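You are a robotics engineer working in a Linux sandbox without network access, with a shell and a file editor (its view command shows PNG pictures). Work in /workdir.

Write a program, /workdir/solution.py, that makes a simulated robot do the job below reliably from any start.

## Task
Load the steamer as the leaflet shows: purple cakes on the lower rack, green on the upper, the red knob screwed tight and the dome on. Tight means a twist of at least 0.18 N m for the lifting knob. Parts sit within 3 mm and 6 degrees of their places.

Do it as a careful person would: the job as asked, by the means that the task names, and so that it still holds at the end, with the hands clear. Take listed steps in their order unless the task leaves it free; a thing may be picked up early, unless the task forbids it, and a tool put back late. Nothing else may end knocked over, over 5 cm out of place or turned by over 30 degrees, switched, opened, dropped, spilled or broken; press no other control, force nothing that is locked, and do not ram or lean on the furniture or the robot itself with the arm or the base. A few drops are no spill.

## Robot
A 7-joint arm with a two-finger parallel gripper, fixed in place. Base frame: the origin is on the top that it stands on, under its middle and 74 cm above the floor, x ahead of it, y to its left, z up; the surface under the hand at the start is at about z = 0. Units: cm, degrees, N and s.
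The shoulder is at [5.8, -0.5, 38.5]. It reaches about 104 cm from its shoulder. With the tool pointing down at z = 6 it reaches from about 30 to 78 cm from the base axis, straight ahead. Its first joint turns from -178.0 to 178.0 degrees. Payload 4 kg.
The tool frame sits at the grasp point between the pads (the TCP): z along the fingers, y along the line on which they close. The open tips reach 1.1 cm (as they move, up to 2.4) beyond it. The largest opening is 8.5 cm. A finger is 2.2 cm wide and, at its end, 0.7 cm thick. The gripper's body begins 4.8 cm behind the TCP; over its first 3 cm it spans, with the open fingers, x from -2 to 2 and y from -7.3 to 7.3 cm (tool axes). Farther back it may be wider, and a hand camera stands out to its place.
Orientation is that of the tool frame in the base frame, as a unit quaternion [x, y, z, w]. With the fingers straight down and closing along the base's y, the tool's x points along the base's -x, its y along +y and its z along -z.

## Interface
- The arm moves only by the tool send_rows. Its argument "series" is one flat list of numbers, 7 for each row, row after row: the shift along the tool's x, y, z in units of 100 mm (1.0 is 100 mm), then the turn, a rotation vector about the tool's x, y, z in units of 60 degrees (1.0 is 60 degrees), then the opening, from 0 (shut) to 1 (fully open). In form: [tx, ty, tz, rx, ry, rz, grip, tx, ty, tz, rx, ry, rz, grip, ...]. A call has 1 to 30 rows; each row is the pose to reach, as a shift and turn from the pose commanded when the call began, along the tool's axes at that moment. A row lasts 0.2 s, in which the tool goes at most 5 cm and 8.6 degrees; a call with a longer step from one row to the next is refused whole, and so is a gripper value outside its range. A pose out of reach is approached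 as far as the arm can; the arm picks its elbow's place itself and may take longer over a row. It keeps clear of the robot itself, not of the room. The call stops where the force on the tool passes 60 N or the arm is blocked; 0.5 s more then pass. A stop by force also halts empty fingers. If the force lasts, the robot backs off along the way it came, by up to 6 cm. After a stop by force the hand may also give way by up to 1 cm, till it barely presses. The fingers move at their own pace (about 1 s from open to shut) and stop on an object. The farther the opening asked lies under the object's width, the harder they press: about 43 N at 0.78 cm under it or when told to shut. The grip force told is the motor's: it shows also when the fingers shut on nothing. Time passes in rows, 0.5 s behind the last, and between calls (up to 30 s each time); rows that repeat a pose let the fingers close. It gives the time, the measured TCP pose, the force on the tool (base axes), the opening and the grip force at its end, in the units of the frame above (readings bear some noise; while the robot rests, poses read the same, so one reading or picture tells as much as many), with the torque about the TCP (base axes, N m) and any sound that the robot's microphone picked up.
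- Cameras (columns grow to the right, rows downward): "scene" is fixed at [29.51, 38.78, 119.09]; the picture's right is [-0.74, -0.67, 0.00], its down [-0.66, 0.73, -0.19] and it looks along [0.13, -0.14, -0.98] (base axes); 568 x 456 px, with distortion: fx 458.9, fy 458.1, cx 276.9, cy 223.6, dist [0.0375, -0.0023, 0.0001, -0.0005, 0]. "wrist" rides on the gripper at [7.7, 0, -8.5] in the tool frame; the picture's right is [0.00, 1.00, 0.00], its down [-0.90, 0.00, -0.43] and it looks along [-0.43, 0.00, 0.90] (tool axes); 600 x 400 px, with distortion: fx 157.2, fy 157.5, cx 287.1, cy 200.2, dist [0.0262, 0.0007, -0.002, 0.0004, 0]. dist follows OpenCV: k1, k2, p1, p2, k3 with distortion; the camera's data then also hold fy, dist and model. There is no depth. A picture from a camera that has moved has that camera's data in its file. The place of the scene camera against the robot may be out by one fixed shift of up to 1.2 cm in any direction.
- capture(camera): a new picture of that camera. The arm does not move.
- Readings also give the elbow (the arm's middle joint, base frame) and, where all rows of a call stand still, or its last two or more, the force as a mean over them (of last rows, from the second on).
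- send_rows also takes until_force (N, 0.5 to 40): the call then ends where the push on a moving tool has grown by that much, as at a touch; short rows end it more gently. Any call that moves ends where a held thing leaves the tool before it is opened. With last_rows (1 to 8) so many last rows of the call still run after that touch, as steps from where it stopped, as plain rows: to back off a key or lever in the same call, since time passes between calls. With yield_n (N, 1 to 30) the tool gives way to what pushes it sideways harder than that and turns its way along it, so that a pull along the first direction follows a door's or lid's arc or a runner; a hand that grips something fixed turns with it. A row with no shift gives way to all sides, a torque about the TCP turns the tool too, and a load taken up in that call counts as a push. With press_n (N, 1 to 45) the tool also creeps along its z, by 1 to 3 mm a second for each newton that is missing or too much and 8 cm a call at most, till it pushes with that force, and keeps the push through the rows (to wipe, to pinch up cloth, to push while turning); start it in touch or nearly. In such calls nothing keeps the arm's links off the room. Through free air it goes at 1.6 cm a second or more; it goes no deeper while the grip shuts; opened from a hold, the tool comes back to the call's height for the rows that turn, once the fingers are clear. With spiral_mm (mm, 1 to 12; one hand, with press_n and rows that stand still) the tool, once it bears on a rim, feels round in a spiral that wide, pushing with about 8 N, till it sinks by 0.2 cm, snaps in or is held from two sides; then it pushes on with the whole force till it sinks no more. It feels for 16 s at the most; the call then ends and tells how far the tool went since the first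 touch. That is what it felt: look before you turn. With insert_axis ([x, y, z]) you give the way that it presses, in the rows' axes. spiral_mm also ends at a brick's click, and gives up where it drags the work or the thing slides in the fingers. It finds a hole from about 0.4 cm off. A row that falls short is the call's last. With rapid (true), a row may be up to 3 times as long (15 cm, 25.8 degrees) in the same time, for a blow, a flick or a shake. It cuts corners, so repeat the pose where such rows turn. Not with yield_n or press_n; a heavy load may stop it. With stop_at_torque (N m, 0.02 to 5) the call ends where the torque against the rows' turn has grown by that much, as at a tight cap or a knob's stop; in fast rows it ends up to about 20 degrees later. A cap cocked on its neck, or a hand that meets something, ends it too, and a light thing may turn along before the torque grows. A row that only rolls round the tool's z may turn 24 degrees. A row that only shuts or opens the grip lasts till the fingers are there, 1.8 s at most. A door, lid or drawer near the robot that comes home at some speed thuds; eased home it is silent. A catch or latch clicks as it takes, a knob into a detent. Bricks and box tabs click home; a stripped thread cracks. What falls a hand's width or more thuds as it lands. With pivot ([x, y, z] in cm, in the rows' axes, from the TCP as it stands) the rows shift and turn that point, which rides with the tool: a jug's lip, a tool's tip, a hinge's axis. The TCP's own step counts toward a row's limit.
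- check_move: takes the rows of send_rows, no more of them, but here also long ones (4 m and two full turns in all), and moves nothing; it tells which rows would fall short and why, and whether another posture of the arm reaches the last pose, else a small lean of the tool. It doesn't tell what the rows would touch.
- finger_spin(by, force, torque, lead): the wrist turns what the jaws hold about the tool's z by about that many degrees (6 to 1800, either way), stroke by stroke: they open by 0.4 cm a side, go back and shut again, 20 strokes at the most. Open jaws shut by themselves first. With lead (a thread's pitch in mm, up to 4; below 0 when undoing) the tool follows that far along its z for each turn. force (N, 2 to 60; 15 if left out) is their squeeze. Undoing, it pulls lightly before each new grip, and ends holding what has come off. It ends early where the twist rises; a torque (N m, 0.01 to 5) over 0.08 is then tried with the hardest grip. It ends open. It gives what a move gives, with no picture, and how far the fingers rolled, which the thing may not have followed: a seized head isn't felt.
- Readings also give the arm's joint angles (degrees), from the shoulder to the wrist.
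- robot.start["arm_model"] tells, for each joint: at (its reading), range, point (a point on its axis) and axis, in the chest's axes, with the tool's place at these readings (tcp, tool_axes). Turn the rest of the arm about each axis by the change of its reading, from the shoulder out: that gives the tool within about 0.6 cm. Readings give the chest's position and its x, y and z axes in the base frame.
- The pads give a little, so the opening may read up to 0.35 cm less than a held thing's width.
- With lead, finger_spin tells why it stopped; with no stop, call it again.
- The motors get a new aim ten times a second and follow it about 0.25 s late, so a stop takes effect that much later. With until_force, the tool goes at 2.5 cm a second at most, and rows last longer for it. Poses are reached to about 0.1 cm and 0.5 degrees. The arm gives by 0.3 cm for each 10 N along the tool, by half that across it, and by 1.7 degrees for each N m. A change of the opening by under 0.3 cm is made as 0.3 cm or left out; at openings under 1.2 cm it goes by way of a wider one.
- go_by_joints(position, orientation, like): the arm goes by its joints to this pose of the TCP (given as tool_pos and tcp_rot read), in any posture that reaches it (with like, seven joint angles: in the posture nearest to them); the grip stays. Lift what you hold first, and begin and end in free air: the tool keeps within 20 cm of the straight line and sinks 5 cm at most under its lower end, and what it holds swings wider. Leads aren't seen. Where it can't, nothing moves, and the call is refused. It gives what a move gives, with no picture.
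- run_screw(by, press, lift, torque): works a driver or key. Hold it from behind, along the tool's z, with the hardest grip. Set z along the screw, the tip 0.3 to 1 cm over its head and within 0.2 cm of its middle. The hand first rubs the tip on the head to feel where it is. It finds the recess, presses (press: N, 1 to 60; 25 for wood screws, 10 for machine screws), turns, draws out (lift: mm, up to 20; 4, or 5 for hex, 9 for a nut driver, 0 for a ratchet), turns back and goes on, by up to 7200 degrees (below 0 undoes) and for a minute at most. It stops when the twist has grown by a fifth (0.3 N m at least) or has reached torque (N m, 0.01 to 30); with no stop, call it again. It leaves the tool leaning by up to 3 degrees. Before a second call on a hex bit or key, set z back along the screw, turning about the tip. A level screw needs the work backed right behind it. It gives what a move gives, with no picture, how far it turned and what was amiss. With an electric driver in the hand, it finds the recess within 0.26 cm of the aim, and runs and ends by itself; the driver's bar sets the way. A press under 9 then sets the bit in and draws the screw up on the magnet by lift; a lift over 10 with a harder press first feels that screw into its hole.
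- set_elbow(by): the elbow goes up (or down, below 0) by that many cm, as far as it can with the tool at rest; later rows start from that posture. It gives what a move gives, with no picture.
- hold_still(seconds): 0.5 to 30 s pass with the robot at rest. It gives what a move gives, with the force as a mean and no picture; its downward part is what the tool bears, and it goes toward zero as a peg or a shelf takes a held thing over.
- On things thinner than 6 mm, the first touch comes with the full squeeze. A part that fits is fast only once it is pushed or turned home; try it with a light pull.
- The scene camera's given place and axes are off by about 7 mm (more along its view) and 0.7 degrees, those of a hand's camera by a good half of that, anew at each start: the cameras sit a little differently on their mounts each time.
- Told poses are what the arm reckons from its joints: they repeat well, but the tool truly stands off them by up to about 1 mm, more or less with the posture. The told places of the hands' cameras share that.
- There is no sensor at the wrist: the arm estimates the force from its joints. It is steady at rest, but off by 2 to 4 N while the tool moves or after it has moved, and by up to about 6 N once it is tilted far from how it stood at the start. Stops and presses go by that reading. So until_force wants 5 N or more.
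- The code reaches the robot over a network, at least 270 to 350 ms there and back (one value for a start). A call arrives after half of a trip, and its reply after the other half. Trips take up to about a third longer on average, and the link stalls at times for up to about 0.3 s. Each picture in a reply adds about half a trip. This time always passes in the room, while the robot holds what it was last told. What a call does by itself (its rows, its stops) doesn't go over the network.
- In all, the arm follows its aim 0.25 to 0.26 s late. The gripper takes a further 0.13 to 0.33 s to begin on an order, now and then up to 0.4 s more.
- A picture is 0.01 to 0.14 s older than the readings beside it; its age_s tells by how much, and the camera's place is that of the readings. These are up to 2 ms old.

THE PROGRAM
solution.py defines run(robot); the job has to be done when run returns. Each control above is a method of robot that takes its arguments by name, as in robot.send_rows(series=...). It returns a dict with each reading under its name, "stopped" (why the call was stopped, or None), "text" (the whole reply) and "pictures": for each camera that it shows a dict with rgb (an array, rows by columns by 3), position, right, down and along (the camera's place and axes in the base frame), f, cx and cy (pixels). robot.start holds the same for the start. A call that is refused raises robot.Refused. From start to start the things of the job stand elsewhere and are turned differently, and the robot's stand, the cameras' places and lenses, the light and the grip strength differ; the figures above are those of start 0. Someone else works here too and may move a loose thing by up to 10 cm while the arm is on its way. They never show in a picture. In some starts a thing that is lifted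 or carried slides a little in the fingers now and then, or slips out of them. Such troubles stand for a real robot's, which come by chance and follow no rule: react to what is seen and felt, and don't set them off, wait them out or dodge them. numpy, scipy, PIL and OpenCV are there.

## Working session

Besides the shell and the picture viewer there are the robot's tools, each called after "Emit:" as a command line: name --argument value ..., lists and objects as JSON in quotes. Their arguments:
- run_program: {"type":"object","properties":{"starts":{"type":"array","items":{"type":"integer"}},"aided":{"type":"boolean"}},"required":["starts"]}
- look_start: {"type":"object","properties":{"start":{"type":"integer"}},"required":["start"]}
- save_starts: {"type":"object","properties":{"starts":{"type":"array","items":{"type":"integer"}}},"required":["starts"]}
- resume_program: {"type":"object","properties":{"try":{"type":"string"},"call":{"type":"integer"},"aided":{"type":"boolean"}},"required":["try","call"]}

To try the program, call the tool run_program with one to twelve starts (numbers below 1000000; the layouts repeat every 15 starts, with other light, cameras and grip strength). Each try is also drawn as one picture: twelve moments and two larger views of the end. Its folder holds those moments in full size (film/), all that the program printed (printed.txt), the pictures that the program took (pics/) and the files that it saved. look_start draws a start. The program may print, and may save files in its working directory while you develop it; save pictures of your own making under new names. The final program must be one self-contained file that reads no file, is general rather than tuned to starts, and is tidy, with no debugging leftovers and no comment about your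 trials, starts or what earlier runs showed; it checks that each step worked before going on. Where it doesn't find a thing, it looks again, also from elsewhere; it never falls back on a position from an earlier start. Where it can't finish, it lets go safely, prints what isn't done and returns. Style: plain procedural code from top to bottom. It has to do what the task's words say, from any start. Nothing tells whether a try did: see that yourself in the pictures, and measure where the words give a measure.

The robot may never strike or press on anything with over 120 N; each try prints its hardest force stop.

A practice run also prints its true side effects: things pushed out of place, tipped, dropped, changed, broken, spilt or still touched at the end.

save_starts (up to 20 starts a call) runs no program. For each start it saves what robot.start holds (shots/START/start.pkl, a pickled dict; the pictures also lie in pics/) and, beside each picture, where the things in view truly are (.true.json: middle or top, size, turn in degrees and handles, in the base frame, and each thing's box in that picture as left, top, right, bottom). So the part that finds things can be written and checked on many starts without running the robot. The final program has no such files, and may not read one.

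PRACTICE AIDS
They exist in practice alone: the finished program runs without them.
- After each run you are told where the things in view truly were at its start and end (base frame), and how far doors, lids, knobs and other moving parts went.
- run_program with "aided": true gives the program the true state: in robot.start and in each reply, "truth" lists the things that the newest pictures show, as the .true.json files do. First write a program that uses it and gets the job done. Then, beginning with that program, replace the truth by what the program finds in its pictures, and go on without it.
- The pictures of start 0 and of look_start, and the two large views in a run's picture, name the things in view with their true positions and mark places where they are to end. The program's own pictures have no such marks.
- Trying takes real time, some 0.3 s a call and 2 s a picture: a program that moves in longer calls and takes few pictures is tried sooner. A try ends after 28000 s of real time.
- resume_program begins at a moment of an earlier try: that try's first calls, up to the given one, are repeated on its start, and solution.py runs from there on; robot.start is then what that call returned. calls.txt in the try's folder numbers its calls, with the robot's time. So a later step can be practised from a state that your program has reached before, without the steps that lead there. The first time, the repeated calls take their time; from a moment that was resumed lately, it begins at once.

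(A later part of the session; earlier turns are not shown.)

Emit:
run_program --starts '[102,165,167,173,101,138,115,178,118,123,185,183]' --aided true

```text
start 102: the program ran to its end; ended at 1167 s after 545 calls; force stops 0; side effects: none; picture: runs/035_start102/film.png
truly, at the start (base frame, cm): spacer tube middle [43.6, 10.4, 1.6], turned -165.0 degrees; steaming rack middle [56.7, 20.0, 1.2], turned -135.0 degrees; purple cake cup middle [24.2, -3.3, 1.9], turned -136.0 degrees; purple cake cup middle [26.2, -18.1, 1.9], turned -102.0 degrees; purple cake cup middle [75.1, 27.8, 1.9], turned -102.0 degrees; purple cake cup middle [33.4, 10.6, 1.9], turned -142.0 degrees; purple cake cup middle [14.2, -24.0, 1.9], turned 36.0 degrees; spacer tube middle [38.5, 15.6, 1.6], turned -3.0 degrees; steaming rack middle [71.0, 7.7, 1.2], turned -135.0 degrees; green cake cup middle [67.9, 38.3, 1.9], turned -68.0 degrees; green cake cup middle [87.1, 12.2, 1.9], turned -51.0 degrees; green cake cup middle [14.7, -5.9, 1.9], turned -23.0 degrees; green cake cup middle [20.9, -33.4, 1.9], turned 47.0 degrees; green cake cup middle [41.6, 37.1, 1.9], turned 22.0 degrees; glass dome middle [38.2, -27.6, 7.6], turned -135.0 degrees; lifting knob middle [32.3, -14.8, 1.2], turned -37.0 degrees
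truly, at the end (base frame, cm): steaming rack middle [48.8, -3.4, 5.8], turned -135.0 degrees; purple cake cup middle [47.9, 2.0, 5.3], turned -134.0 degrees; purple cake cup middle [43.3, -2.6, 5.3], turned 44.0 degrees; steaming rack middle [48.9, -3.5, 11.2], turned -171.0 degrees; green cake cup middle [49.7, -9.1, 10.7], turned -137.0 degrees; green cake cup middle [44.8, 0.5, 10.7], turned -134.0 degrees; green cake cup middle [51.4, 1.4, 10.7], turned 47.0 degrees; green cake cup middle [54.2, -4.5, 10.7], turned 46.0 degrees; green cake cup middle [43.7, -6.1, 10.7], turned 45.0 degrees; glass dome middle [48.8, -3.7, 11.0], turned -99.0 degrees; lifting knob middle [48.8, -3.5, 13.6], turned -171.0 degrees; steamer pan middle [48.8, -3.5, 6.7], turned -135.0 degrees; leaflet middle [74.7, -16.7, 13.3], turned -135.0 degrees
The steamer is loaded.

start 165: the program ran to its end; ended at 1447 s after 651 calls; force stops 0; side effects: none; picture: runs/035_start165/film.png
truly, at the start (base frame, cm): spacer tube middle [44.9, 20.1, 1.6], turned 22.0 degrees; steaming rack middle [60.5, 30.6, 1.2], turned -132.0 degrees; purple cake cup middle [35.0, 24.5, 1.9], turned 173.0 degrees; purple cake cup middle [30.2, 9.6, 1.9], turned -36.0 degrees; purple cake cup middle [82.8, 41.2, 1.9], turned 161.0 degrees; purple cake cup middle [33.2, 0.7, 1.9], turned 55.0 degrees; purple cake cup middle [24.3, -24.3, 1.9], turned 102.0 degrees; spacer tube middle [64.9, 0.6, 1.6], turned 74.0 degrees; steaming rack middle [74.5, 18.3, 1.2], turned -135.0 degrees; green cake cup middle [38.4, 37.6, 1.9], turned 73.0 degrees; green cake cup middle [97.1, 18.4, 1.9], turned 28.0 degrees; green cake cup middle [20.6, 4.3, 1.9], turned -157.0 degrees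; green cake cup middle [28.6, -11.7, 1.9], turned -52.0 degrees; green cake cup middle [86.7, 27.6, 1.9], turned 59.0 degrees; glass dome middle [44.5, -20.6, 7.6], turned -130.0 degrees; lifting knob middle [39.5, 17.8, 1.2], turned -143.0 degrees
truly, at the end (base frame, cm): steaming rack middle [52.4, 7.1, 11.2], turned -171.0 degrees; purple cake cup middle [51.5, 12.6, 5.3], turned 45.0 degrees; steaming rack middle [52.4, 7.1, 5.8], turned -134.0 degrees; green cake cup middle [57.9, 6.2, 10.7], turned 47.0 degrees; green cake cup middle [53.2, 1.5, 10.7], turned 46.0 degrees; green cake cup middle [47.3, 4.5, 10.7], turned -136.0 degrees; green cake cup middle [54.9, 12.1, 10.7], turned 46.0 degrees; green cake cup middle [48.4, 11.0, 10.7], turned -133.0 degrees; glass dome middle [52.5, 7.1, 11.0], turned -94.0 degrees; steamer pan middle [52.3, 7.1, 6.7], turned -135.0 degrees; leaflet middle [78.3, -6.1, 13.3], turned -135.0 degrees
Trouble: the green cake slipped out of the fingers.
The steamer is loaded.

start 167: the program ran to its end; ended at 1268 s after 567 calls; force stops 0; side effects: none; picture: runs/035_start167/film.png
truly, at the start (base frame, cm): spacer tube middle [39.7, 27.4, 1.6], turned -72.0 degrees; steaming rack middle [57.0, 28.7, 1.2], turned -135.0 degrees; purple cake cup middle [23.3, 18.4, 1.9], turned -132.0 degrees; purple cake cup middle [33.8, 18.1, 1.9], turned 56.0 degrees; purple cake cup middle [48.9, 42.0, 1.9], turned 115.0 degrees; purple cake cup middle [22.7, 2.6, 1.9], turned 161.0 degrees; purple cake cup middle [25.7, -15.2, 1.9], turned -127.0 degrees; spacer tube middle [45.3, 20.2, 1.6], turned -17.0 degrees; steaming rack middle [69.7, 14.8, 1.2], turned -131.0 degrees; green cake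 cup middle [66.9, 39.2, 1.9], turned -137.0 degrees; green cake cup middle [74.7, 31.5, 1.9], turned 177.0 degrees; green cake cup middle [15.4, -4.9, 1.9], turned -40.0 degrees; green cake cup middle [19.2, -29.8, 1.9], turned 126.0 degrees; green cake cup middle [63.4, 50.5, 1.9], turned 104.0 degrees; glass dome middle [38.6, -22.6, 7.6], turned -132.0 degrees; lifting knob middle [30.7, -5.8, 1.2], turned -67.0 degrees
truly, at the end (base frame, cm): steaming rack middle [48.7, 3.5, 11.2], turned -172.0 degrees; purple cake cup middle [47.8, 9.1, 5.3], turned 46.0 degrees; purple cake cup middle [43.1, 4.4, 5.3], turned -135.0 degrees; steaming rack middle [48.7, 3.6, 5.8], turned -135.0 degrees; green cake cup middle [54.2, 2.6, 10.7], turned -136.0 degrees; green cake cup middle [43.6, 1.1, 10.7], turned -134.0 degrees; green cake cup middle [51.2, 8.6, 10.7], turned 44.0 degrees; green cake cup middle [44.8, 7.6, 10.7], turned -135.0 degrees; green cake cup middle [49.5, -2.0, 10.7], turned 46.0 degrees; glass dome middle [48.8, 3.6, 11.0], turned -93.0 degrees; steamer pan middle [48.7, 3.5, 6.7], turned -136.0 degrees; leaflet middle [74.7, -9.7, 13.3], turned -135.0 degrees
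Trouble: the rack slipped out of the fingers.
The steamer is loaded.

start 173: the program ran to its end; ended at 1120 s after 487 calls; force stops 0; side effects: none; picture: runs/035_start173/film.png
truly, at the start (base frame, cm): spacer tube middle [21.8, -33.8, 1.6], turned -168.0 degrees; steaming rack middle [22.5, 7.6, 1.2], turned -2.0 degrees; purple cake cup middle [20.2, -40.9, 1.9], turned 157.0 degrees; purple cake cup middle [42.8, -61.8, 1.9], turned -4.0 degrees; purple cake cup middle [59.9, 23.1, 1.9], turned -158.0 degrees; purple cake cup middle [19.0, -13.3, 1.9], turned -133.0 degrees; purple cake cup middle [37.4, -45.9, 1.9], turned 158.0 degrees; spacer tube middle [50.6, -9.8, 1.6], turned -67.0 degrees; steaming rack middle [44.8, 5.6, 1.2], turned -90.0 degrees; green cake cup middle [21.5, 23.8, 1.9], turned -5.0 degrees; green cake cup middle [51.0, 22.6, 1.9], turned -41.0 degrees; green cake cup middle [20.1, -50.9, 1.9], turned 7.0 degrees; green cake cup middle [27.1, -52.8, 1.9], turned 3.0 degrees; green cake cup middle [32.0, 22.1, 1.9], turned -137.0 degrees; glass dome middle [53.9, -42.4, 7.6], turned -90.0 degrees; lifting knob middle [33.3, -37.3, 1.2], turned 63.0 degrees
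truly, at the end (base frame, cm): steaming rack middle [36.9, -17.9, 11.2], turned -54.0 degrees; steaming rack middle [37.1, -17.9, 5.8], turned -162.0 degrees; green cake cup middle [41.5, -21.3, 10.7], turned -88.0 degrees; green cake cup middle [31.4, -18.0, 10.7], turned -90.0 degrees; green cake cup middle [35.3, -23.3, 10.7], turned 89.0 degrees; green cake cup middle [35.3, -12.6, 10.7], turned 93.0 degrees; green cake cup middle [41.5, -14.7, 10.7], turned 91.0 degrees; glass dome middle [37.1, -18.0, 11.0], turned -78.0 degrees; steamer pan middle [36.9, -18.0, 6.7], turned -90.0 degrees; leaflet middle [64.9, -7.1, 13.3], turned -91.0 degrees
The steamer is loaded.

start 101: the program ran to its end; ended at 1143 s after 514 calls; force stops 0; side effects: none; picture: runs/035_start101/film.png
truly, at the start (base frame, cm): spacer tube middle [32.5, 14.3, 1.6], turned -87.0 degrees; steaming rack middle [57.0, 21.6, 1.2], turned -135.0 degrees; purple cake cup middle [25.0, 1.3, 1.9], turned 130.0 degrees; purple cake cup middle [30.3, -26.5, 1.9], turned 123.0 degrees; purple cake cup middle [65.9, 44.5, 1.9], turned -97.0 degrees; purple cake cup middle [24.7, -21.0, 1.9], turned -85.0 degrees; purple cake cup middle [35.4, -18.9, 1.9], turned 68.0 degrees; spacer tube middle [37.5, 23.7, 1.6], turned -136.0 degrees; steaming rack middle [71.0, 7.6, 1.2], turned -135.0 degrees; green cake cup middle [44.0, 41.8, 1.9], turned 63.0 degrees; green cake cup middle [71.4, 27.5, 1.9], turned 116.0 degrees; green cake cup middle [13.6, -24.5, 1.9], turned -116.0 degrees; green cake cup middle [20.2, -33.8, 1.9], turned 46.0 degrees; green cake cup middle [95.1, 5.3, 1.9], turned -171.0 degrees; glass dome middle [43.3, -33.9, 7.6], turned -132.0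 degrees; lifting knob middle [47.8, 29.8, 1.2], turned -55.0 degrees
truly, at the end (base frame, cm): steaming rack middle [48.9, -3.5, 11.2], turned -171.0 degrees; purple cake cup middle [47.8, 2.0, 5.3], turned 48.0 degrees; steaming rack middle [48.9, -3.4, 5.8], turned -135.0 degrees; green cake cup middle [44.9, 0.5, 10.7], turned 45.0 degrees; green cake cup middle [51.4, 1.5, 10.7], turned 45.0 degrees; green cake cup middle [43.8, -6.0, 10.7], turned -135.0 degrees; green cake cup middle [54.3, -4.3, 10.7], turned 45.0 degrees; green cake cup middle [49.8, -9.0, 10.7], turned -135.0 degrees; glass dome middle [48.9, -3.4, 11.0], turned -94.0 degrees; steamer pan middle [48.8, -3.5, 6.7], turned -135.0 degrees; leaflet middle [74.7, -16.7, 13.3], turned -135.0 degrees
The steamer is loaded.

start 138: the program ran to its end; ended at 1260 s after 591 calls; force stops 0; side effects: none; picture: runs/035_start138/film.png
truly, at the start (base frame, cm): spacer tube middle [24.1, 22.2, 1.6], turned -90.0 degrees; steaming rack middle [64.0, 42.9, 1.2], turned -135.0 degrees; purple cake cup middle [42.1, 29.3, 1.9], turned -172.0 degrees; purple cake cup middle [32.1, 5.2, 1.9], turned -116.0 degrees; purple cake cup middle [73.7, 58.4, 1.9], turned -161.0 degrees; purple cake cup middle [33.1, 18.2, 1.9], turned 169.0 degrees; purple cake cup middle [38.6, 36.3, 1.9], turned 139.0 degrees; spacer tube middle [51.7, 38.6, 1.6], turned -55.0 degrees; steaming rack middle [77.6, 29.3, 1.2], turned -138.0 degrees; green cake cup middle [55.3, 53.6, 1.9], turned -118.0 degrees; green cake cup middle [90.0, 40.7, 1.9], turned -143.0 degrees; green cake cup middle [25.2, -12.5, 1.9], turned 130.0 degrees; green cake cup middle [29.9, -3.9, 1.9], turned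 -2.0 degrees; green cake cup middle [82.1, 46.6, 1.9], turned -120.0 degrees; glass dome middle [44.8, -12.7, 7.6], turned 134.0 degrees; lifting knob middle [39.9, 8.2, 1.2], turned 160.0 degrees
truly, at the end (base frame, cm): steaming rack middle [55.9, 17.9, 11.2], turned -170.0 degrees; steaming rack middle [55.9, 18.0, 5.8], turned -134.0 degrees; green cake cup middle [51.0, 15.3, 10.7], turned -136.0 degrees; green cake cup middle [51.9, 21.8, 10.7], turned -134.0 degrees; green cake cup middle [56.8, 12.3, 10.7], turned -134.0 degrees; green cake cup middle [58.3, 23.0, 10.7], turned 45.0 degrees; green cake cup middle [61.4, 17.1, 10.7], turned -134.0 degrees; glass dome middle [55.9, 17.8, 11.0], turned 171.0 degrees; steamer pan middle [55.8, 17.9, 6.7], turned -135.0 degrees; leaflet middle [83.1, 5.3, 13.3], turned -136.0 degrees
The steamer is loaded.

start 115: the program ran to its end; ended at 1225 s after 543 calls; force stops 0; side effects: none; picture: runs/035_start115/film.png
truly, at the start (base frame, cm): spacer tube middle [47.6, -17.9, 1.6], turned 54.0 degrees; steaming rack middle [60.3, -12.9, 1.2], turned 177.0 degrees; purple cake cup middle [19.6, -23.2, 1.9], turned 164.0 degrees; purple cake cup middle [28.3, -20.6, 1.9], turned -27.0 degrees; purple cake cup middle [80.0, -27.6, 1.9], turned -175.0 degrees; purple cake cup middle [36.2, -14.7, 1.9], turned -85.0 degrees; purple cake cup middle [20.8, -34.5, 1.9], turned 35.0 degrees; spacer tube middle [78.9, -15.5, 1.6], turned -90.0 degrees; steaming rack middle [66.8, -41.4, 1.2], turned 175.0 degrees; green cake cup middle [74.9, -2.8, 1.9], turned -38.0 degrees; green cake cup middle [81.9, -37.1, 1.9], turned 128.0 degrees; green cake cup middle [11.9, -25.5,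 1.9], turned -89.0 degrees; green cake cup middle [3.0, -23.4, 1.9], turned -142.0 degrees; green cake cup middle [84.7, -14.6, 1.9], turned 167.0 degrees; glass dome middle [12.5, -53.8, 7.6], turned -129.0 degrees; lifting knob middle [4.1, -31.3, 1.2], turned 8.0 degrees
truly, at the end (base frame, cm): steaming rack middle [42.0, -37.1, 11.2], turned 144.0 degrees; steaming rack middle [42.1, -36.9, 5.8], turned -109.0 degrees; green cake cup middle [36.7, -35.2, 10.7], turned -1.0 degrees; green cake cup middle [38.6, -41.5, 10.7], turned -1.0 degrees; green cake cup middle [42.0, -31.5, 10.7], turned 1.0 degrees; green cake cup middle [47.3, -35.3, 10.7], turned 1.0 degrees; green cake cup middle [45.2, -41.6, 10.7], turned -179.0 degrees; glass dome middle [42.0, -37.0, 11.0], turned -92.0 degrees; steamer pan middle [42.0, -37.0, 6.7], turned 180.0 degrees; leaflet middle [53.8, -64.7, 13.3], turned 179.0 degrees
The steamer is loaded.

start 178: the program ran to its end; ended at 1104 s after 507 calls; force stops 0; side effects: none; picture: runs/035_start178/film.png
truly, at the start (base frame, cm): spacer tube middle [43.8, 12.5, 1.6], turned 139.0 degrees; steaming rack middle [47.0, 34.4, 1.2], turned -44.0 degrees; purple cake cup middle [25.8, -4.9, 1.9], turned -146.0 degrees; purple cake cup middle [26.7, -16.2, 1.9], turned 48.0 degrees; purple cake cup middle [62.3, 39.8, 1.9], turned -34.0 degrees; purple cake cup middle [31.2, 18.6, 1.9], turned -81.0 degrees; purple cake cup middle [32.1, -8.8, 1.9], turned 38.0 degrees; spacer tube middle [35.3, 13.8, 1.6], turned 72.0 degrees; steaming rack middle [74.5, 11.2, 1.2], turned -135.0 degrees; green cake cup middle [62.8, 29.6, 1.9], turned -127.0 degrees; green cake cup middle [90.5,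 17.5, 1.9], turned -138.0 degrees; green cake cup middle [17.4, -12.6, 1.9], turned -68.0 degrees; green cake cup middle [17.9, -25.5, 1.9], turned -57.0 degrees; green cake cup middle [81.4, 24.9, 1.9], turned 47.0 degrees; glass dome middle [41.8, -27.8, 7.6], turned -179.0 degrees; lifting knob middle [33.6, 3.5, 1.2], turned 89.0 degrees
truly, at the end (base frame, cm): steaming rack middle [52.4, 0.1, 11.2], turned -99.0 degrees; steaming rack middle [52.4, 0.1, 5.8], turned -135.0 degrees; green cake cup middle [54.9, 5.0, 10.7], turned -135.0 degrees; green cake cup middle [48.5, 4.0, 10.7], turned -137.0 degrees; green cake cup middle [47.4, -2.6, 10.7], turned 45.0 degrees; green cake cup middle [53.2, -5.5, 10.7], turned 46.0 degrees; green cake cup middle [57.9, -0.9, 10.7], turned 45.0 degrees; glass dome middle [52.4, 0.0, 11.0], turned -142.0 degrees; steamer pan middle [52.3, 0.0, 6.7], turned -135.0 degrees; leaflet middle [81.3, -10.0, 13.3], turned -135.0 degrees
The steamer is loaded.

start 118: the program ran to its end; ended at 1138 s after 516 calls; force stops 0; side effects: none; picture: runs/035_start118/film.png
truly, at the start (base frame, cm): spacer tube middle [43.8, 12.5, 1.6], turned 139.0 degrees; steaming rack middle [47.0, 34.4, 1.2], turned -44.0 degrees; purple cake cup middle [25.8, -4.9, 1.9], turned -146.0 degrees; purple cake cup middle [26.7, -16.2, 1.9], turned 48.0 degrees; purple cake cup middle [62.3, 39.8, 1.9], turned -34.0 degrees; purple cake cup middle [31.2, 18.6, 1.9], turned -81.0 degrees; purple cake cup middle [32.1, -8.8, 1.9], turned 38.0 degrees; spacer tube middle [35.3, 13.8, 1.6], turned 72.0 degrees; steaming rack middle [74.5, 11.2, 1.2], turned -135.0 degrees; green cake cup middle [62.8, 29.6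, 1.9], turned -127.0 degrees; green cake cup middle [90.5, 17.5, 1.9], turned -138.0 degrees; green cake cup middle [17.4, -12.6, 1.9], turned -68.0 degrees; green cake cup middle [17.9, -25.5, 1.9], turned -57.0 degrees; green cake cup middle [81.4, 24.9, 1.9], turned 47.0 degrees; glass dome middle [41.8, -27.8, 7.6], turned -179.0 degrees; lifting knob middle [33.6, 3.5, 1.2], turned 89.0 degrees
truly, at the end (base frame, cm): steaming rack middle [52.3, 0.1, 11.2], turned -99.0 degrees; purple cake cup middle [57.2, 2.7, 5.3], turned -136.0 degrees; purple cake cup middle [51.3, 5.5, 5.3], turned 46.0 degrees; steaming rack middle [52.4, 0.1, 5.8], turned -134.0 degrees; green cake cup middle [54.8, 5.1, 10.7], turned -133.0 degrees; green cake cup middle [48.3, 3.9, 10.7], turned -136.0 degrees; green cake cup middle [47.3, -2.6, 10.7], turned 45.0 degrees; green cake cup middle [53.3, -5.5, 10.7], turned 46.0 degrees; green cake cup middle [57.9, -0.8, 10.7], turned 46.0 degrees; glass dome middle [52.4, 0.0, 11.0], turned -143.0 degrees; lifting knob middle [52.3, 0.0, 13.6], turned 33.0 degrees; steamer pan middle [52.3, 0.0, 6.7], turned -135.0 degrees; leaflet middle [81.3, -10.0, 13.3], turned -135.0 degrees
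The steamer is loaded.

start 123: the program ran to its end; ended at 1269 s after 582 calls; force stops 0; side effects: none; picture: runs/035_start123/film.png
truly, at the start (base frame, cm): spacer tube middle [24.1, 22.2, 1.6], turned -90.0 degrees; steaming rack middle [64.1, 42.8, 1.2], turned -135.0 degrees; purple cake cup middle [42.2, 29.3, 1.9], turned -172.0 degrees; purple cake cup middle [32.1, 5.2, 1.9], turned -116.0 degrees; purple cake cup middle [73.7, 58.4, 1.9], turned -161.0 degrees; purple cake cup middle [33.1, 18.2, 1.9], turned 169.0 degrees; purple cake cup middle [38.6, 36.2, 1.9], turned 139.0 degrees; spacer tube middle [51.7, 38.5, 1.6], turned -55.0 degrees; steaming rack middle [77.6, 29.3, 1.2], turned -138.0 degrees; green cake cup middle [55.3, 53.6, 1.9], turned -118.0 degrees; green cake cup middle [90.0, 40.7, 1.9], turned -143.0 degrees; green cake cup middle [25.2, -12.5, 1.9], turned 130.0 degrees; green cake cup middle [29.9, -3.9, 1.9], turned -2.0 degrees; green cake cup middle [82.1, 46.6, 1.9], turned -120.0 degrees; glass dome middle [44.8, -12.7, 7.6], turned 134.0 degrees; lifting knob middle [40.0, 8.1, 1.2], turned 159.0 degrees
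truly, at the end (base frame, cm): steaming rack middle [55.8, 18.0, 11.2], turned -170.0 degrees; purple cake cup middle [54.7, 23.4, 5.3], turned -136.0 degrees; purple cake cup middle [50.2, 18.6, 5.3], turned -133.0 degrees; steaming rack middle [55.8, 18.0, 5.8], turned -133.0 degrees; green cake cup middle [50.8, 15.2, 10.7], turned -134.0 degrees; green cake cup middle [51.6, 21.8, 10.7], turned -135.0 degrees; green cake cup middle [56.8, 12.4, 10.7], turned -135.0 degrees; green cake cup middle [58.1, 22.9, 10.7], turned 46.0 degrees; green cake cup middle [61.3, 17.1, 10.7], turned -132.0 degrees; glass dome middle [55.8, 17.9, 11.0], turned 171.0 degrees; lifting knob middle [55.7, 17.9, 13.6], turned 117.0 degrees; steamer pan middle [55.7, 17.9, 6.7], turned -133.0 degrees; leaflet middle [83.1, 5.3, 13.3], turned -136.0 degrees
The steamer is loaded.

start 185: the program ran to its end; ended at 1167 s after 535 calls; force stops 0; side effects: none; picture: runs/035_start185/film.png
truly, at the start (base frame, cm): spacer tube middle [33.4, 17.5, 1.6], turned 35.0 degrees; steaming rack middle [49.7, 36.8, 1.2], turned 107.0 degrees; purple cake cup middle [25.1, 1.9, 1.9], turned -159.0 degrees; purple cake cup middle [39.1, -9.9, 1.9], turned -85.0 degrees; purple cake cup middle [78.6, 36.3, 1.9], turned -43.0 degrees; purple cake cup middle [34.5, -2.2, 1.9], turned 18.0 degrees; purple cake cup middle [46.5, 17.5, 1.9], turned -147.0 degrees; spacer tube middle [41.5, 22.0, 1.6], turned -114.0 degrees; steaming rack middle [76.9, 16.2, 1.2], turned -132.0 degrees; green cake cup middle [62.9, 21.0, 1.9], turned 135.0 degrees; green cake cup middle [67.8, 40.7, 1.9], turned 129.0 degrees; green cake cup middle [39.7, 13.5, 1.9], turned -38.0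 degrees; green cake cup middle [23.4, -25.1, 1.9], turned 136.0 degrees; green cake cup middle [102.6, 14.7, 1.9], turned -73.0 degrees; glass dome middle [47.0, -29.1, 7.6], turned -1.0 degrees; lifting knob middle [35.3, 7.9, 1.2], turned -58.0 degrees
truly, at the end (base frame, cm): steaming rack middle [55.7, 3.4, 11.2], turned 45.0 degrees; purple cake cup middle [54.9, 9.1, 5.3], turned -133.0 degrees; steaming rack middle [55.9, 3.6, 5.8], turned -135.0 degrees; green cake cup middle [58.3, 8.5, 10.7], turned 45.0 degrees; green cake cup middle [61.3, 2.6, 10.7], turned 44.0 degrees; green cake cup middle [50.8, 0.9, 10.7], turned -135.0 degrees; green cake cup middle [51.9, 7.5, 10.7], turned -133.0 degrees; green cake cup middle [56.7, -2.1, 10.7], turned -135.0 degrees; glass dome middle [55.9, 3.5, 11.0], turned 39.0 degrees; steamer pan middle [55.8, 3.5, 6.7], turned -135.0 degrees; leaflet middle [81.7, -9.8, 13.3], turned -135.0 degrees
Trouble: a move was cut short.
Trouble: a move was cut short.
The steamer is loaded.

start 183: the program ran to its end; ended at 1347 s after 619 calls; force stops 0; side effects: none; picture: runs/035_start183/film.png
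truly, at the start (base frame, cm): spacer tube middle [24.1, 22.2, 1.6], turned -90.0 degrees; steaming rack middle [64.1, 42.8, 1.2], turned -135.0 degrees; purple cake cup middle [42.2, 29.3, 1.9], turned -172.0 degrees; purple cake cup middle [32.1, 5.2, 1.9], turned -116.0 degrees; purple cake cup middle [73.7, 58.4, 1.9], turned -161.0 degrees; purple cake cup middle [33.1, 18.2, 1.9], turned 169.0 degrees; purple cake cup middle [38.6, 36.2, 1.9], turned 139.0 degrees; spacer tube middle [51.7, 38.5, 1.6], turned -55.0 degrees; steaming rack middle [77.6, 29.3, 1.2], turned -138.0 degrees; green cake cup middle [55.3, 53.6, 1.9], turned -118.0 degrees; green cake cup middle [90.0, 40.7, 1.9], turned -143.0 degrees; green cake cup middle [25.2, -12.5, 1.9], turned 130.0 degrees; green cake cup middle [29.9, -3.9, 1.9], turned -2.0 degrees; green cake cup middle [82.1, 46.6, 1.9], turned -120.0 degrees; glass dome middle [44.8, -12.7, 7.6], turned 134.0 degrees; lifting knob middle [40.0, 8.1, 1.2], turned 159.0 degrees
truly, at the end (base frame, cm): steaming rack middle [55.9, 17.7, 5.8], turned -136.0 degrees; steaming rack middle [55.9, 17.7, 11.2], turned -171.0 degrees; green cake cup middle [50.9, 15.1, 10.7], turned -136.0 degrees; green cake cup middle [51.9, 21.6, 10.7], turned -137.0 degrees; green cake cup middle [56.7, 12.1, 10.7], turned -135.0 degrees; green cake cup middle [58.4, 22.7, 10.7], turned 44.0 degrees; green cake cup middle [61.4, 16.8, 10.7], turned -135.0 degrees; glass dome middle [55.9, 17.7, 11.0], turned 171.0 degrees; steamer pan middle [55.9, 17.7, 6.7], turned -135.0 degrees; leaflet middle [83.1, 5.3, 13.3], turned -136.0 degrees
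Trouble: the rack slipped out of the fingers.
Trouble: the rack slipped out of the fingers.
The steamer is loaded.
```

```bash
cd /workdir; ls; ls dev dev/src; cat dev/mk.sh; python3 dev/sum.py 035
```

```text
__pycache__
dev
pics
runs
shots
solution.py
start0
dev:
a.png
b.png
body1.py
body2.py
c1.py
c2.py
c3.py
cam.py
col.py
ctx.sh
dbg.py
e1.py
e10.py
e11.py
e2.py
e3.py
e4.py
e5.py
e6.py
e7.py
e8.py
e9.py
ed.py
elb.py
elb2.py
elb3.py
exp_knob.py
ext.pkl
ext.py
fit.py
h1.py
h2.py
h3.py
h4.py
hand.py
harness.py
inj.py
k.py
lay.py
layp.png
leaf.py
leafp.png
lib0.py
lib1.py
m0.npy
m_scene_0.png
m_scene_12.png
m_scene_6.png
m_wrist_0.png
m_wrist_12.png
m_wrist_6.png
main.py
mk.sh
mont.py
off.py
p1.py
p2.py
p3.py
p4.py
p5.py
p6.py
p7.py
p8.py
p9.py
plate.py
q1.py
q2.py
q3.py
q4.py
q5.py
q6.py
q7.py
r1.py
slides.py
src
src_028
src_before_recover
stats.py
strip.pkl
sum.py
t0.py
t1.py
t2.py
t3.py
t4.py
t5.py
t6.py
t_fall.py
tr.sh
u1.py
u2.py
u3.py
u4.py
u5.py
u6.py
u7.py
up.py

dev/src:
a_head.py
b_pic.py
c_find.py
d_move.py
e_survey.py
f_hand.py
f_loose.py
g_job.py
z_run.py
#!/bin/bash
cd /workdir; cat dev/src/*.py > dev/main.py
if [ "$1" = clean ]; then cp dev/main.py solution.py; else cat dev/main.py dev/dbg.py > solution.py; fi
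python3 -m pyflakes dev/main.py 2>/dev/null; python3 -m py_compile solution.py; wc -l dev/main.py
python3 - <<'F'
import ast,builtins
t=ast.parse(open('/workdir/solution.py').read());A=list(ast.walk(t))
fn={n.name for n in A if isinstance(n,(ast.FunctionDef,ast.ClassDef))}
defs=fn|{n.id for n in A if isinstance(n,ast.Name) and isinstance(n.ctx,ast.Store)}|{a.arg for a in A if isinstance(a,ast.arg)}|set(dir(builtins))|{(a.asname or a.name) for n in A if isinstance(n,(ast.Import,ast.ImportFrom)) for a in n.names}|{h.name for h in A if isinstance(h,ast.ExceptHandler)}
used={n.id for n in A if isinstance(n,ast.Name) and isinstance(n.ctx,ast.Load)}
print('undefined',used-defs,'unused',fn-used-{'run','__init__','__getattr__'})
F
== 035_start101 ['40']
 dark [1.   0.86] knob [13.05] [[-0.01, 0.02, -0.03, 0.95]] dome [3.31] [[0.17, -0.02, 0.03, 0.33, 0.59]]
 seated n 10 max xy 0.13 yaw 2.8 minq 0.85; inspect max off 0.10 minq 0.60 yaw 1.4; measure n 19 minq 0.74; grip max 0.26 minq 0.68 spirals 4 pan 1 calib 1 setdown 3 true_rack 0
  F 9 481 persist>persist>screw_knob>start_thread>holds_fast 2  t881 [ 48.85
   dome0 z11.0 d0.2 | gree1 z10.7 d0.1 y-0 | gree3 z10.7 d0.1 y-0 | gree5 z10.7 d0.1 y-0 | gree7 z10.7 d0.1 y-0 | gree9 z10.7 d0.1 y-0 | knob0 z13.6 d0.0 | purp0 z5.3 d0.2 y-2 | purp2 z5.3 d0.1 y-0 | purp4 z5.3 d0.1 y3 | purp6 z5.3 d0.1 y-1 | purp8 z5.3 d0.2 y1 | tube0 z3.1 d0.0 | tube0 z8.5 d0.1 | rack0 z5.8 d0.2 y-0 | rack0 z11.2 d0.1 y-0
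== 035_start102 ['45']
 dark [0.9  0.78] knob [13.18] [[-0.05, -0.08, -0.18, 0.96]] dome [3.34] [[-0.0, -0.08, 0.05, 0.15, 0.49]]
 seated n 10 max xy 0.16 yaw 3.3 minq 0.64; inspect max off 0.14 minq 0.38 yaw 0.7; measure n 21 minq 0.66; grip max 0.31 minq 0.66 spirals 1 pan 1 calib 1 setdown 4 true_rack 0
  F 9 510 persist>persist>screw_knob>start_thread>holds_fast 2  t906 [ 48.86
   dome0 z11.0 d0.2 | gree1 z10.7 d0.2 y1 | gree3 z10.7 d0.1 y2 | gree5 z10.7 d0.1 y1 | gree7 z10.7 d0.1 y0 | gree9 z10.7 d0.1 y-2 | knob0 z13.6 d0.0 | purp0 z5.3 d0.1 y0 | purp2 z5.3 d0.0 y-3 | purp4 z5.3 d0.0 y1 | purp6 z5.3 d0.0 y-1 | purp8 z5.3 d0.1 y0 | tube0 z3.2 d0.0 | tube0 z8.5 d0.1 | rack0 z5.8 d0.1 y0 | rack0 z11.2 d0.1 y0
== 035_start115 ['39']
 dark [0.78 0.7 ] knob [13.12] [[-0.02, -0.04, -0.04, 0.95]] dome [3.3] [[0.06, -0.07, -0.01, 0.16, 0.56]]
 seated n 10 max xy 0.11 yaw 1.3 minq 0.63; inspect max off 0.09 minq 0.54 yaw 0.4; measure n 22 minq 0.72; grip max 0.31 minq 0.70 spirals 2 pan 1 calib 1 setdown 6 true_rack 0
   dome0 z11.0 d0.1 | gree1 z10.7 d0.1 y1 | gree3 z10.7 d0.1 y1 | gree5 z10.7 d0.2 y1 | gree7 z10.7 d0.0 y-1 | gree9 z10.7 d0.1 y-1 | knob0 z13.6 d0.1 | purp0 z5.3 d0.1 y-1 | purp2 z5.3 d0.1 y-1 | purp4 z5.3 d0.1 y-1 | purp6 z5.3 d0.1 y-1 | purp8 z5.3 d0.1 y0 | tube0 z3.1 d0.1 | tube0 z8.5 d0.1 | rack0 z5.8 d0.1 y-1 | rack0 z11.2 d0.2 y0
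== 035_start118 ['39']
 dark [0.76 1.  ] knob [13.19] [[0.02, 0.06, -0.05, 0.96]] dome [3.35] [[0.12, -0.06, 0.01, 0.27, 0.55]]
 seated n 10 max xy 0.21 yaw 2.7 minq 0.70; inspect max off 0.13 minq 0.51 yaw 1.3; measure n 20 minq 0.71; grip max 0.23 minq 0.70 spirals 1 pan 1 calib 1 setdown 4 true_rack 0
   dome0 z11.0 d0.1 | gree1 z10.7 d0.0 y-0 | gree3 z10.7 d0.0 y1 | gree5 z10.7 d0.0 y-2 | gree7 z10.7 d0.1 y-1 | gree9 z10.7 d0.0 y-0 | knob0 z13.6 d0.0 | purp0 z5.3 d0.0 y-0 | purp2 z5.3 d0.1 y-2 | purp4 z5.3 d0.1 y-0 | purp6 z5.3 d0.0 y-1 | purp8 z5.3 d0.0 y-0 | tube0 z3.1 d0.0 | tube0 z8.5 d0.1 | rack0 z5.8 d0.1 y-0 | rack0 z11.2 d0.1 y-1
== 035_start123 ['41']
 dark [0.84 0.76] knob [13.08] [[-0.02, 0.01, -0.2, 0.95]] dome [3.47] [[0.09, -0.02, -0.05, 0.11, 0.5]]
 seated n 10 max xy 0.10 yaw 3.6 minq 0.68; inspect max off 0.31 minq 0.47 yaw 2.4; measure n 24 minq 0.64; grip max 0.52 minq 0.60 spirals 1 pan 2 calib 1 setdown 6 true_rack 0
  F 11 533 persist>persist>screw_knob>start_thread>holds_fast 2  t969 [ 55.68
  F 8 532 persist>persist>screw_knob>start_thread>holds_fast 2  t967 [ 55.82
   dome0 z11.0 d0.1 | gree1 z10.7 d0.1 y2 | gree3 z10.7 d0.1 y-0 | gree5 z10.7 d0.1 y-1 | gree7 z10.7 d0.0 y-0 | gree9 z10.7 d0.1 y-1 | knob0 z13.6 d0.0 | purp0 z5.3 d0.1 y-2 | purp2 z5.3 d0.1 y-0 | purp4 z5.3 d0.0 y-2 | purp6 z5.3 d0.1 y1 | purp8 z5.3 d0.1 y1 | tube0 z3.1 d0.0 | tube0 z8.5 d0.1 | rack0 z5.8 d0.1 y1 | rack0 z11.2 d0.1 y-0
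== 035_start138 ['43']
 dark [0.82 0.78] knob [13.22] [[-0.1, 0.19, -0.02, 0.96]] dome [3.39] [[0.1, 0.06, -0.01, 0.32, 0.55]]
 seated n 10 max xy 0.10 yaw 1.9 minq 0.69; inspect max off 0.22 minq 0.55 yaw 0.6; measure n 23 minq 0.69; grip max 0.45 minq 0.60 spirals 4 pan 1 calib 1 setdown 6 true_rack 0
  F 13 558 persist>persist>screw_knob>start_thread>holds_fast 2  t998 [ 55.79
  F 10 553 persist>persist>screw_knob>start_thread 8 {'press_n': 5} t992 [ 55
   dome0 z11.0 d0.2 | gree1 z10.7 d0.3 y1 | gree3 z10.7 d0.3 y-0 | gree5 z10.7 d0.2 y1 | gree7 z10.7 d0.3 y-1 | gree9 z10.7 d0.2 y1 | knob0 z13.6 d0.3 | purp0 z5.3 d0.3 y-0 | purp2 z5.3 d0.3 y2 | purp4 z5.3 d0.2 y1 | purp6 z5.3 d0.1 y3 | purp8 z5.3 d0.2 y-0 | tube0 z3.1 d0.3 | tube0 z8.5 d0.3 | rack0 z5.8 d0.4 y1 | rack0 z11.2 d0.3 y1
== 035_start165 ['54']
 dark [0.9  0.81] knob [13.12] [[0.01, -0.02, -0.15, 0.96]] dome [3.56] [[0.02, 0.35, -0.31, 1.19, 0.45]]
 seated n 11 max xy 0.15 yaw 28.7 minq 0.63; inspect max off 0.12 minq 0.36 yaw 0.9; measure n 22 minq 0.53; grip max 0.27 minq 0.61 spirals 0 pan 1 calib 2 setdown 5 true_rack 0
  F 8 617 persist>persist>screw_knob>start_thread>holds_fast 2  t1180 [ 52.3
   TROUBLE the green cake slipped out of the fingers
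   dome0 z11.0 d0.2 | gree1 z10.7 d0.1 y1 | gree3 z10.7 d0.1 y0 | gree5 z10.7 d0.1 y1 | gree7 z10.7 d0.0 y-2 | gree9 z10.7 d0.1 y0 | knob0 z13.6 d0.0 | purp0 z5.3 d0.1 y1 | purp2 z5.3 d0.1 y1 | purp4 z5.3 d0.1 y-1 | purp6 z5.3 d0.2 y-2 | purp8 z5.3 d0.1 y-1 | tube0 z3.1 d0.1 | tube0 z8.5 d0.1 | rack0 z5.8 d0.1 y0 | rack0 z11.2 d0.1 y-1
== 035_start167 ['50']
 dark [0.93 0.8 ] knob [13.19] [[-0.09, -0.0, -0.13, 0.96]] dome [3.38] [[0.03, -0.01, 0.1, 0.43, 0.51]]
 seated n 10 max xy 0.19 yaw 2.5 minq 0.60; inspect max off 0.10 minq 0.49 yaw 1.0; measure n 22 minq 0.60; grip max 0.32 minq 0.61 spirals 0 pan 1 calib 1 setdown 5 true_rack 0
  F 9 535 persist>persist>screw_knob>start_thread>holds_fast 2  t1005 [ 48.6
   TROUBLE the rack slipped out of the fingers
   dome0 z11.0 d0.1 | gree1 z10.7 d0.1 y0 | gree3 z10.7 d0.2 y0 | gree5 z10.7 d0.1 y1 | gree7 z10.7 d0.1 y2 | gree9 z10.7 d0.0 y2 | knob0 z13.6 d0.0 | purp0 z5.3 d0.0 y-1 | purp2 z5.3 d0.1 y-1 | purp4 z5.3 d0.1 y2 | purp6 z5.3 d0.1 y1 | purp8 z5.3 d0.1 y1 | tube0 z3.1 d0.0 | tube0 z8.5 d0.1 | rack0 z5.8 d0.1 y1 | rack0 z11.2 d0.0 y0
== 035_start173 ['47']
 dark [0.99 0.94] knob [13.11] [[-0.04, 0.02, -0.02, 0.96]] dome [3.68] [[0.13, -0.06, 0.08, 0.17, 0.56]]
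 seated n 10 max xy 0.11 yaw 3.3 minq 0.82; inspect max off 0.13 minq 0.47 yaw 1.5; measure n 19 minq 0.72; grip max 0.40 minq 0.63 spirals 3 pan 1 calib 1 setdown 2 true_rack 0
   dome0 z11.0 d0.1 | gree1 z10.7 d0.1 y1 | gree3 z10.7 d0.0 y3 | gree5 z10.7 d0.1 y0 | gree7 z10.7 d0.1 y-1 | gree9 z10.7 d0.0 y2 | knob0 z13.6 d0.1 | purp0 z5.3 d0.1 y-1 | purp2 z5.3 d0.2 y1 | purp4 z5.3 d0.1 y1 | purp6 z5.3 d0.1 y0 | purp8 z5.3 d0.1 y0 | tube0 z3.1 d0.1 | tube0 z8.5 d0.1 | rack0 z5.8 d0.1 y0 | rack0 z11.2 d0.1 y0
== 035_start178 ['39']
 dark [0.94 0.74] knob [13.14] [[-0.01, 0.05, -0.05, 0.95]] dome [3.32] [[0.12, -0.08, -0.0, 0.16, 0.57]]
 seated n 10 max xy 0.11 yaw 3.3 minq 0.64; inspect max off 0.08 minq 0.36 yaw 1.3; measure n 20 minq 0.71; grip max 0.18 minq 0.72 spirals 1 pan 1 calib 1 setdown 4 true_rack 0
  F 12 473 persist>persist>screw_knob>start_thread>holds_fast 2  t844 [ 52.38
   dome0 z11.0 d0.1 | gree1 z10.7 d0.1 y0 | gree3 z10.7 d0.1 y0 | gree5 z10.7 d0.1 y-2 | gree7 z10.7 d0.0 y0 | gree9 z10.7 d0.1 y1 | knob0 z13.6 d0.1 | purp0 z5.3 d0.1 y-1 | purp2 z5.3 d0.2 y-3 | purp4 z5.3 d0.1 y1 | purp6 z5.3 d0.2 y0 | purp8 z5.3 d0.1 y1 | tube0 z3.1 d0.1 | tube0 z8.5 d0.2 | rack0 z5.8 d0.2 y0 | rack0 z11.2 d0.2 y0
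== 035_start183 ['50']
 dark [0.78 0.72] knob [13.09] [[0.03, -0.01, -0.05, 0.95]] dome [3.44] [[0.09, 0.03, 0.01, 0.26, 0.57]]
 seated n 10 max xy 0.11 yaw 2.4 minq 0.66; inspect max off 0.07 minq 0.54 yaw 0.6; measure n 24 minq 0.66; grip max 0.49 minq 0.60 spirals 1 pan 1 calib 1 setdown 6 true_rack 0
   TROUBLE the rack slipped out of the fingers
   TROUBLE the rack slipped out of the fingers
   dome0 z11.0 d0.1 | gree1 z10.7 d0.1 y0 | gree3 z10.7 d0.1 y-1 | gree5 z10.7 d0.1 y-2 | gree7 z10.7 d0.1 y-1 | gree9 z10.7 d0.1 y0 | knob0 z13.6 d0.1 | purp0 z5.3 d0.1 y0 | purp2 z5.3 d0.1 y-1 | purp4 z5.3 d0.2 y0 | purp6 z5.3 d0.1 y1 | purp8 z5.3 d0.1 y-1 | tube0 z3.1 d0.1 | tube0 z8.5 d0.1 | rack0 z5.8 d0.1 y-1 | rack0 z11.2 d0.1 y0
== 035_start185 ['45']
 dark [0.95 0.71] knob [13.1] [[-0.01, -0.03, -0.2, 0.96]] dome [3.3] [[0.04, -0.03, 0.01, 0.19, 0.46]]
 seated n 10 max xy 0.19 yaw 2.2 minq 0.43; inspect max off 0.15 minq 0.42 yaw 1.2; measure n 23 minq 0.64; grip max 0.31 minq 0.66 spirals 1 pan 1 calib 1 setdown 4 true_rack 0
  F 8 502 persist>persist>screw_knob>start_thread>holds_fast 2  t906 [ 55.8 
   TROUBLE a move was cut short
   TROUBLE a move was cut short
   dome0 z11.0 d0.2 | gree1 z10.7 d0.1 y-1 | gree3 z10.7 d0.0 y0 | gree5 z10.7 d0.1 y2 | gree7 z10.7 d0.1 y0 | gree9 z10.7 d0.1 y0 | knob0 z13.6 d0.1 | purp0 z5.3 d0.1 y-1 | purp2 z5.3 d0.0 y-1 | purp4 z5.3 d0.0 y2 | purp6 z5.3 d0.2 y0 | purp8 z5.3 d0.2 y1 | tube0 z3.1 d0.1 | tube0 z8.5 d0.2 | rack0 z5.8 d0.1 y0 | rack0 z11.2 d0.2 y0
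```

```bash
cd /workdir; python3 dev/stats.py 035; for d in runs/035*; do echo $d $(grep -c leant $d/trace.txt); done
```

```text
calib                  n  13 med 0.96 | 0.09(035/165) 0.85(035/102) 0.95(035/101) 0.96(035/138) 0.96(035/165) 0.96(035/178) 0.96(035/123) 0.97(035/115)
dark                   n  24 med 0.82 | 0.70(035/115) 0.71(035/185) 0.72(035/183) 0.74(035/178) 0.76(035/118) 0.76(035/123) 0.78(035/138) 0.78(035/115)
dome -off              n  12 med -0.10 | -0.47(035/165) -0.17(035/101) -0.16(035/173) -0.14(035/178) -0.13(035/118) -0.12(035/138) -0.10(035/123) -0.10(035/167)
dome -tilt             n  12 med -0.19 | -1.19(035/165) -0.43(035/167) -0.33(035/101) -0.32(035/138) -0.27(035/118) -0.26(035/183) -0.19(035/185) -0.17(035/173)
dome at -z             n  12 med -3.35 | -3.68(035/173) -3.56(035/165) -3.47(035/123) -3.44(035/183) -3.39(035/138) -3.38(035/167) -3.35(035/118) -3.34(035/102)
dome q                 n  12 med 0.55 | 0.45(035/165) 0.46(035/185) 0.49(035/102) 0.50(035/123) 0.51(035/167) 0.55(035/118) 0.55(035/138) 0.56(035/173)
grip cake              n 170 med 0.85 | 0.60(035/123) 0.61(035/167) 0.63(035/173) 0.64(035/167) 0.64(035/165) 0.66(035/102) 0.66(035/167) 0.67(035/102)
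grip dome              n  12 med 0.72 | 0.60(035/138) 0.60(035/183) 0.61(035/165) 0.62(035/123) 0.68(035/167) 0.70(035/115) 0.72(035/178) 0.72(035/102)
grip knob              n  12 med 0.76 | 0.63(035/165) 0.67(035/167) 0.67(035/123) 0.68(035/102) 0.69(035/138) 0.76(035/183) 0.76(035/178) 0.78(035/118)
grip rack              n  81 med 0.86 | 0.62(035/123) 0.64(035/165) 0.64(035/123) 0.65(035/167) 0.66(035/185) 0.66(035/102) 0.70(035/118) 0.70(035/173)
grip spacer            n  25 med 0.77 | 0.66(035/102) 0.68(035/101) 0.70(035/185) 0.71(035/167) 0.71(035/115) 0.72(035/118) 0.73(035/118) 0.75(035/101)
inspect pan            n  36 med 0.87 | 0.81(035/173) 0.81(035/101) 0.82(035/178) 0.82(035/118) 0.82(035/115) 0.82(035/102) 0.82(035/102) 0.83(035/118)
inspect rack           n 302 med 0.62 | 0.36(035/178) 0.36(035/165) 0.38(035/102) 0.39(035/165) 0.40(035/102) 0.42(035/185) 0.43(035/165) 0.43(035/102)
inspect rack load_rack n  24 med 0.76 | 0.38(035/165) 0.39(035/102) 0.48(035/123) 0.49(035/167) 0.49(035/185) 0.49(035/178) 0.51(035/118) 0.54(035/115)
knob -z                n  12 med 0.05 | 0.02(035/138) 0.02(035/173) 0.03(035/101) 0.04(035/115) 0.05(035/118) 0.05(035/178) 0.05(035/183) 0.13(035/167)
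knob q                 n  12 med 0.96 | 0.95(035/115) 0.95(035/183) 0.95(035/101) 0.95(035/123) 0.95(035/178) 0.96(035/173) 0.96(035/185) 0.96(035/167)
measure cake           n 173 med 0.80 | 0.53(035/165) 0.59(035/165) 0.60(035/167) 0.64(035/123) 0.64(035/185) 0.64(035/167) 0.64(035/167) 0.64(035/165)
measure dome           n  12 med 0.77 | 0.69(035/183) 0.71(035/165) 0.72(035/123) 0.73(035/167) 0.75(035/173) 0.77(035/102) 0.77(035/118) 0.80(035/101)
measure knob           n  12 med 0.84 | 0.75(035/123) 0.76(035/183) 0.77(035/167) 0.80(035/165) 0.81(035/102) 0.84(035/185) 0.84(035/138) 0.86(035/118)
measure rack           n  33 med 0.96 | 0.93(035/102) 0.93(035/178) 0.93(035/173) 0.94(035/123) 0.94(035/118) 0.94(035/178) 0.94(035/101) 0.95(035/165)
measure spacer         n  29 med 0.90 | 0.80(035/185) 0.82(035/165) 0.82(035/123) 0.83(035/101) 0.83(035/165) 0.85(035/183) 0.85(035/123) 0.85(035/185)
pan                    n  13 med 0.82 | 0.79(035/167) 0.79(035/123) 0.80(035/101) 0.81(035/138) 0.81(035/183) 0.81(035/165) 0.82(035/178) 0.83(035/185)
seated -xy             n 121 med -0.08 | -0.21(035/118) -0.19(035/185) -0.19(035/167) -0.18(035/185) -0.16(035/102) -0.15(035/165) -0.15(035/118) -0.14(035/102)
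seated q               n 121 med 0.84 | 0.43(035/185) 0.60(035/167) 0.63(035/115) 0.63(035/165) 0.64(035/178) 0.64(035/102) 0.66(035/102) 0.66(035/183)
runs/035_start101 0
runs/035_start102 0
runs/035_start115 0
runs/035_start118 0
runs/035_start123 0
runs/035_start138 0
runs/035_start165 0
runs/035_start167 0
runs/035_start173 0
runs/035_start178 0
runs/035_start183 0
runs/035_start185 0
```

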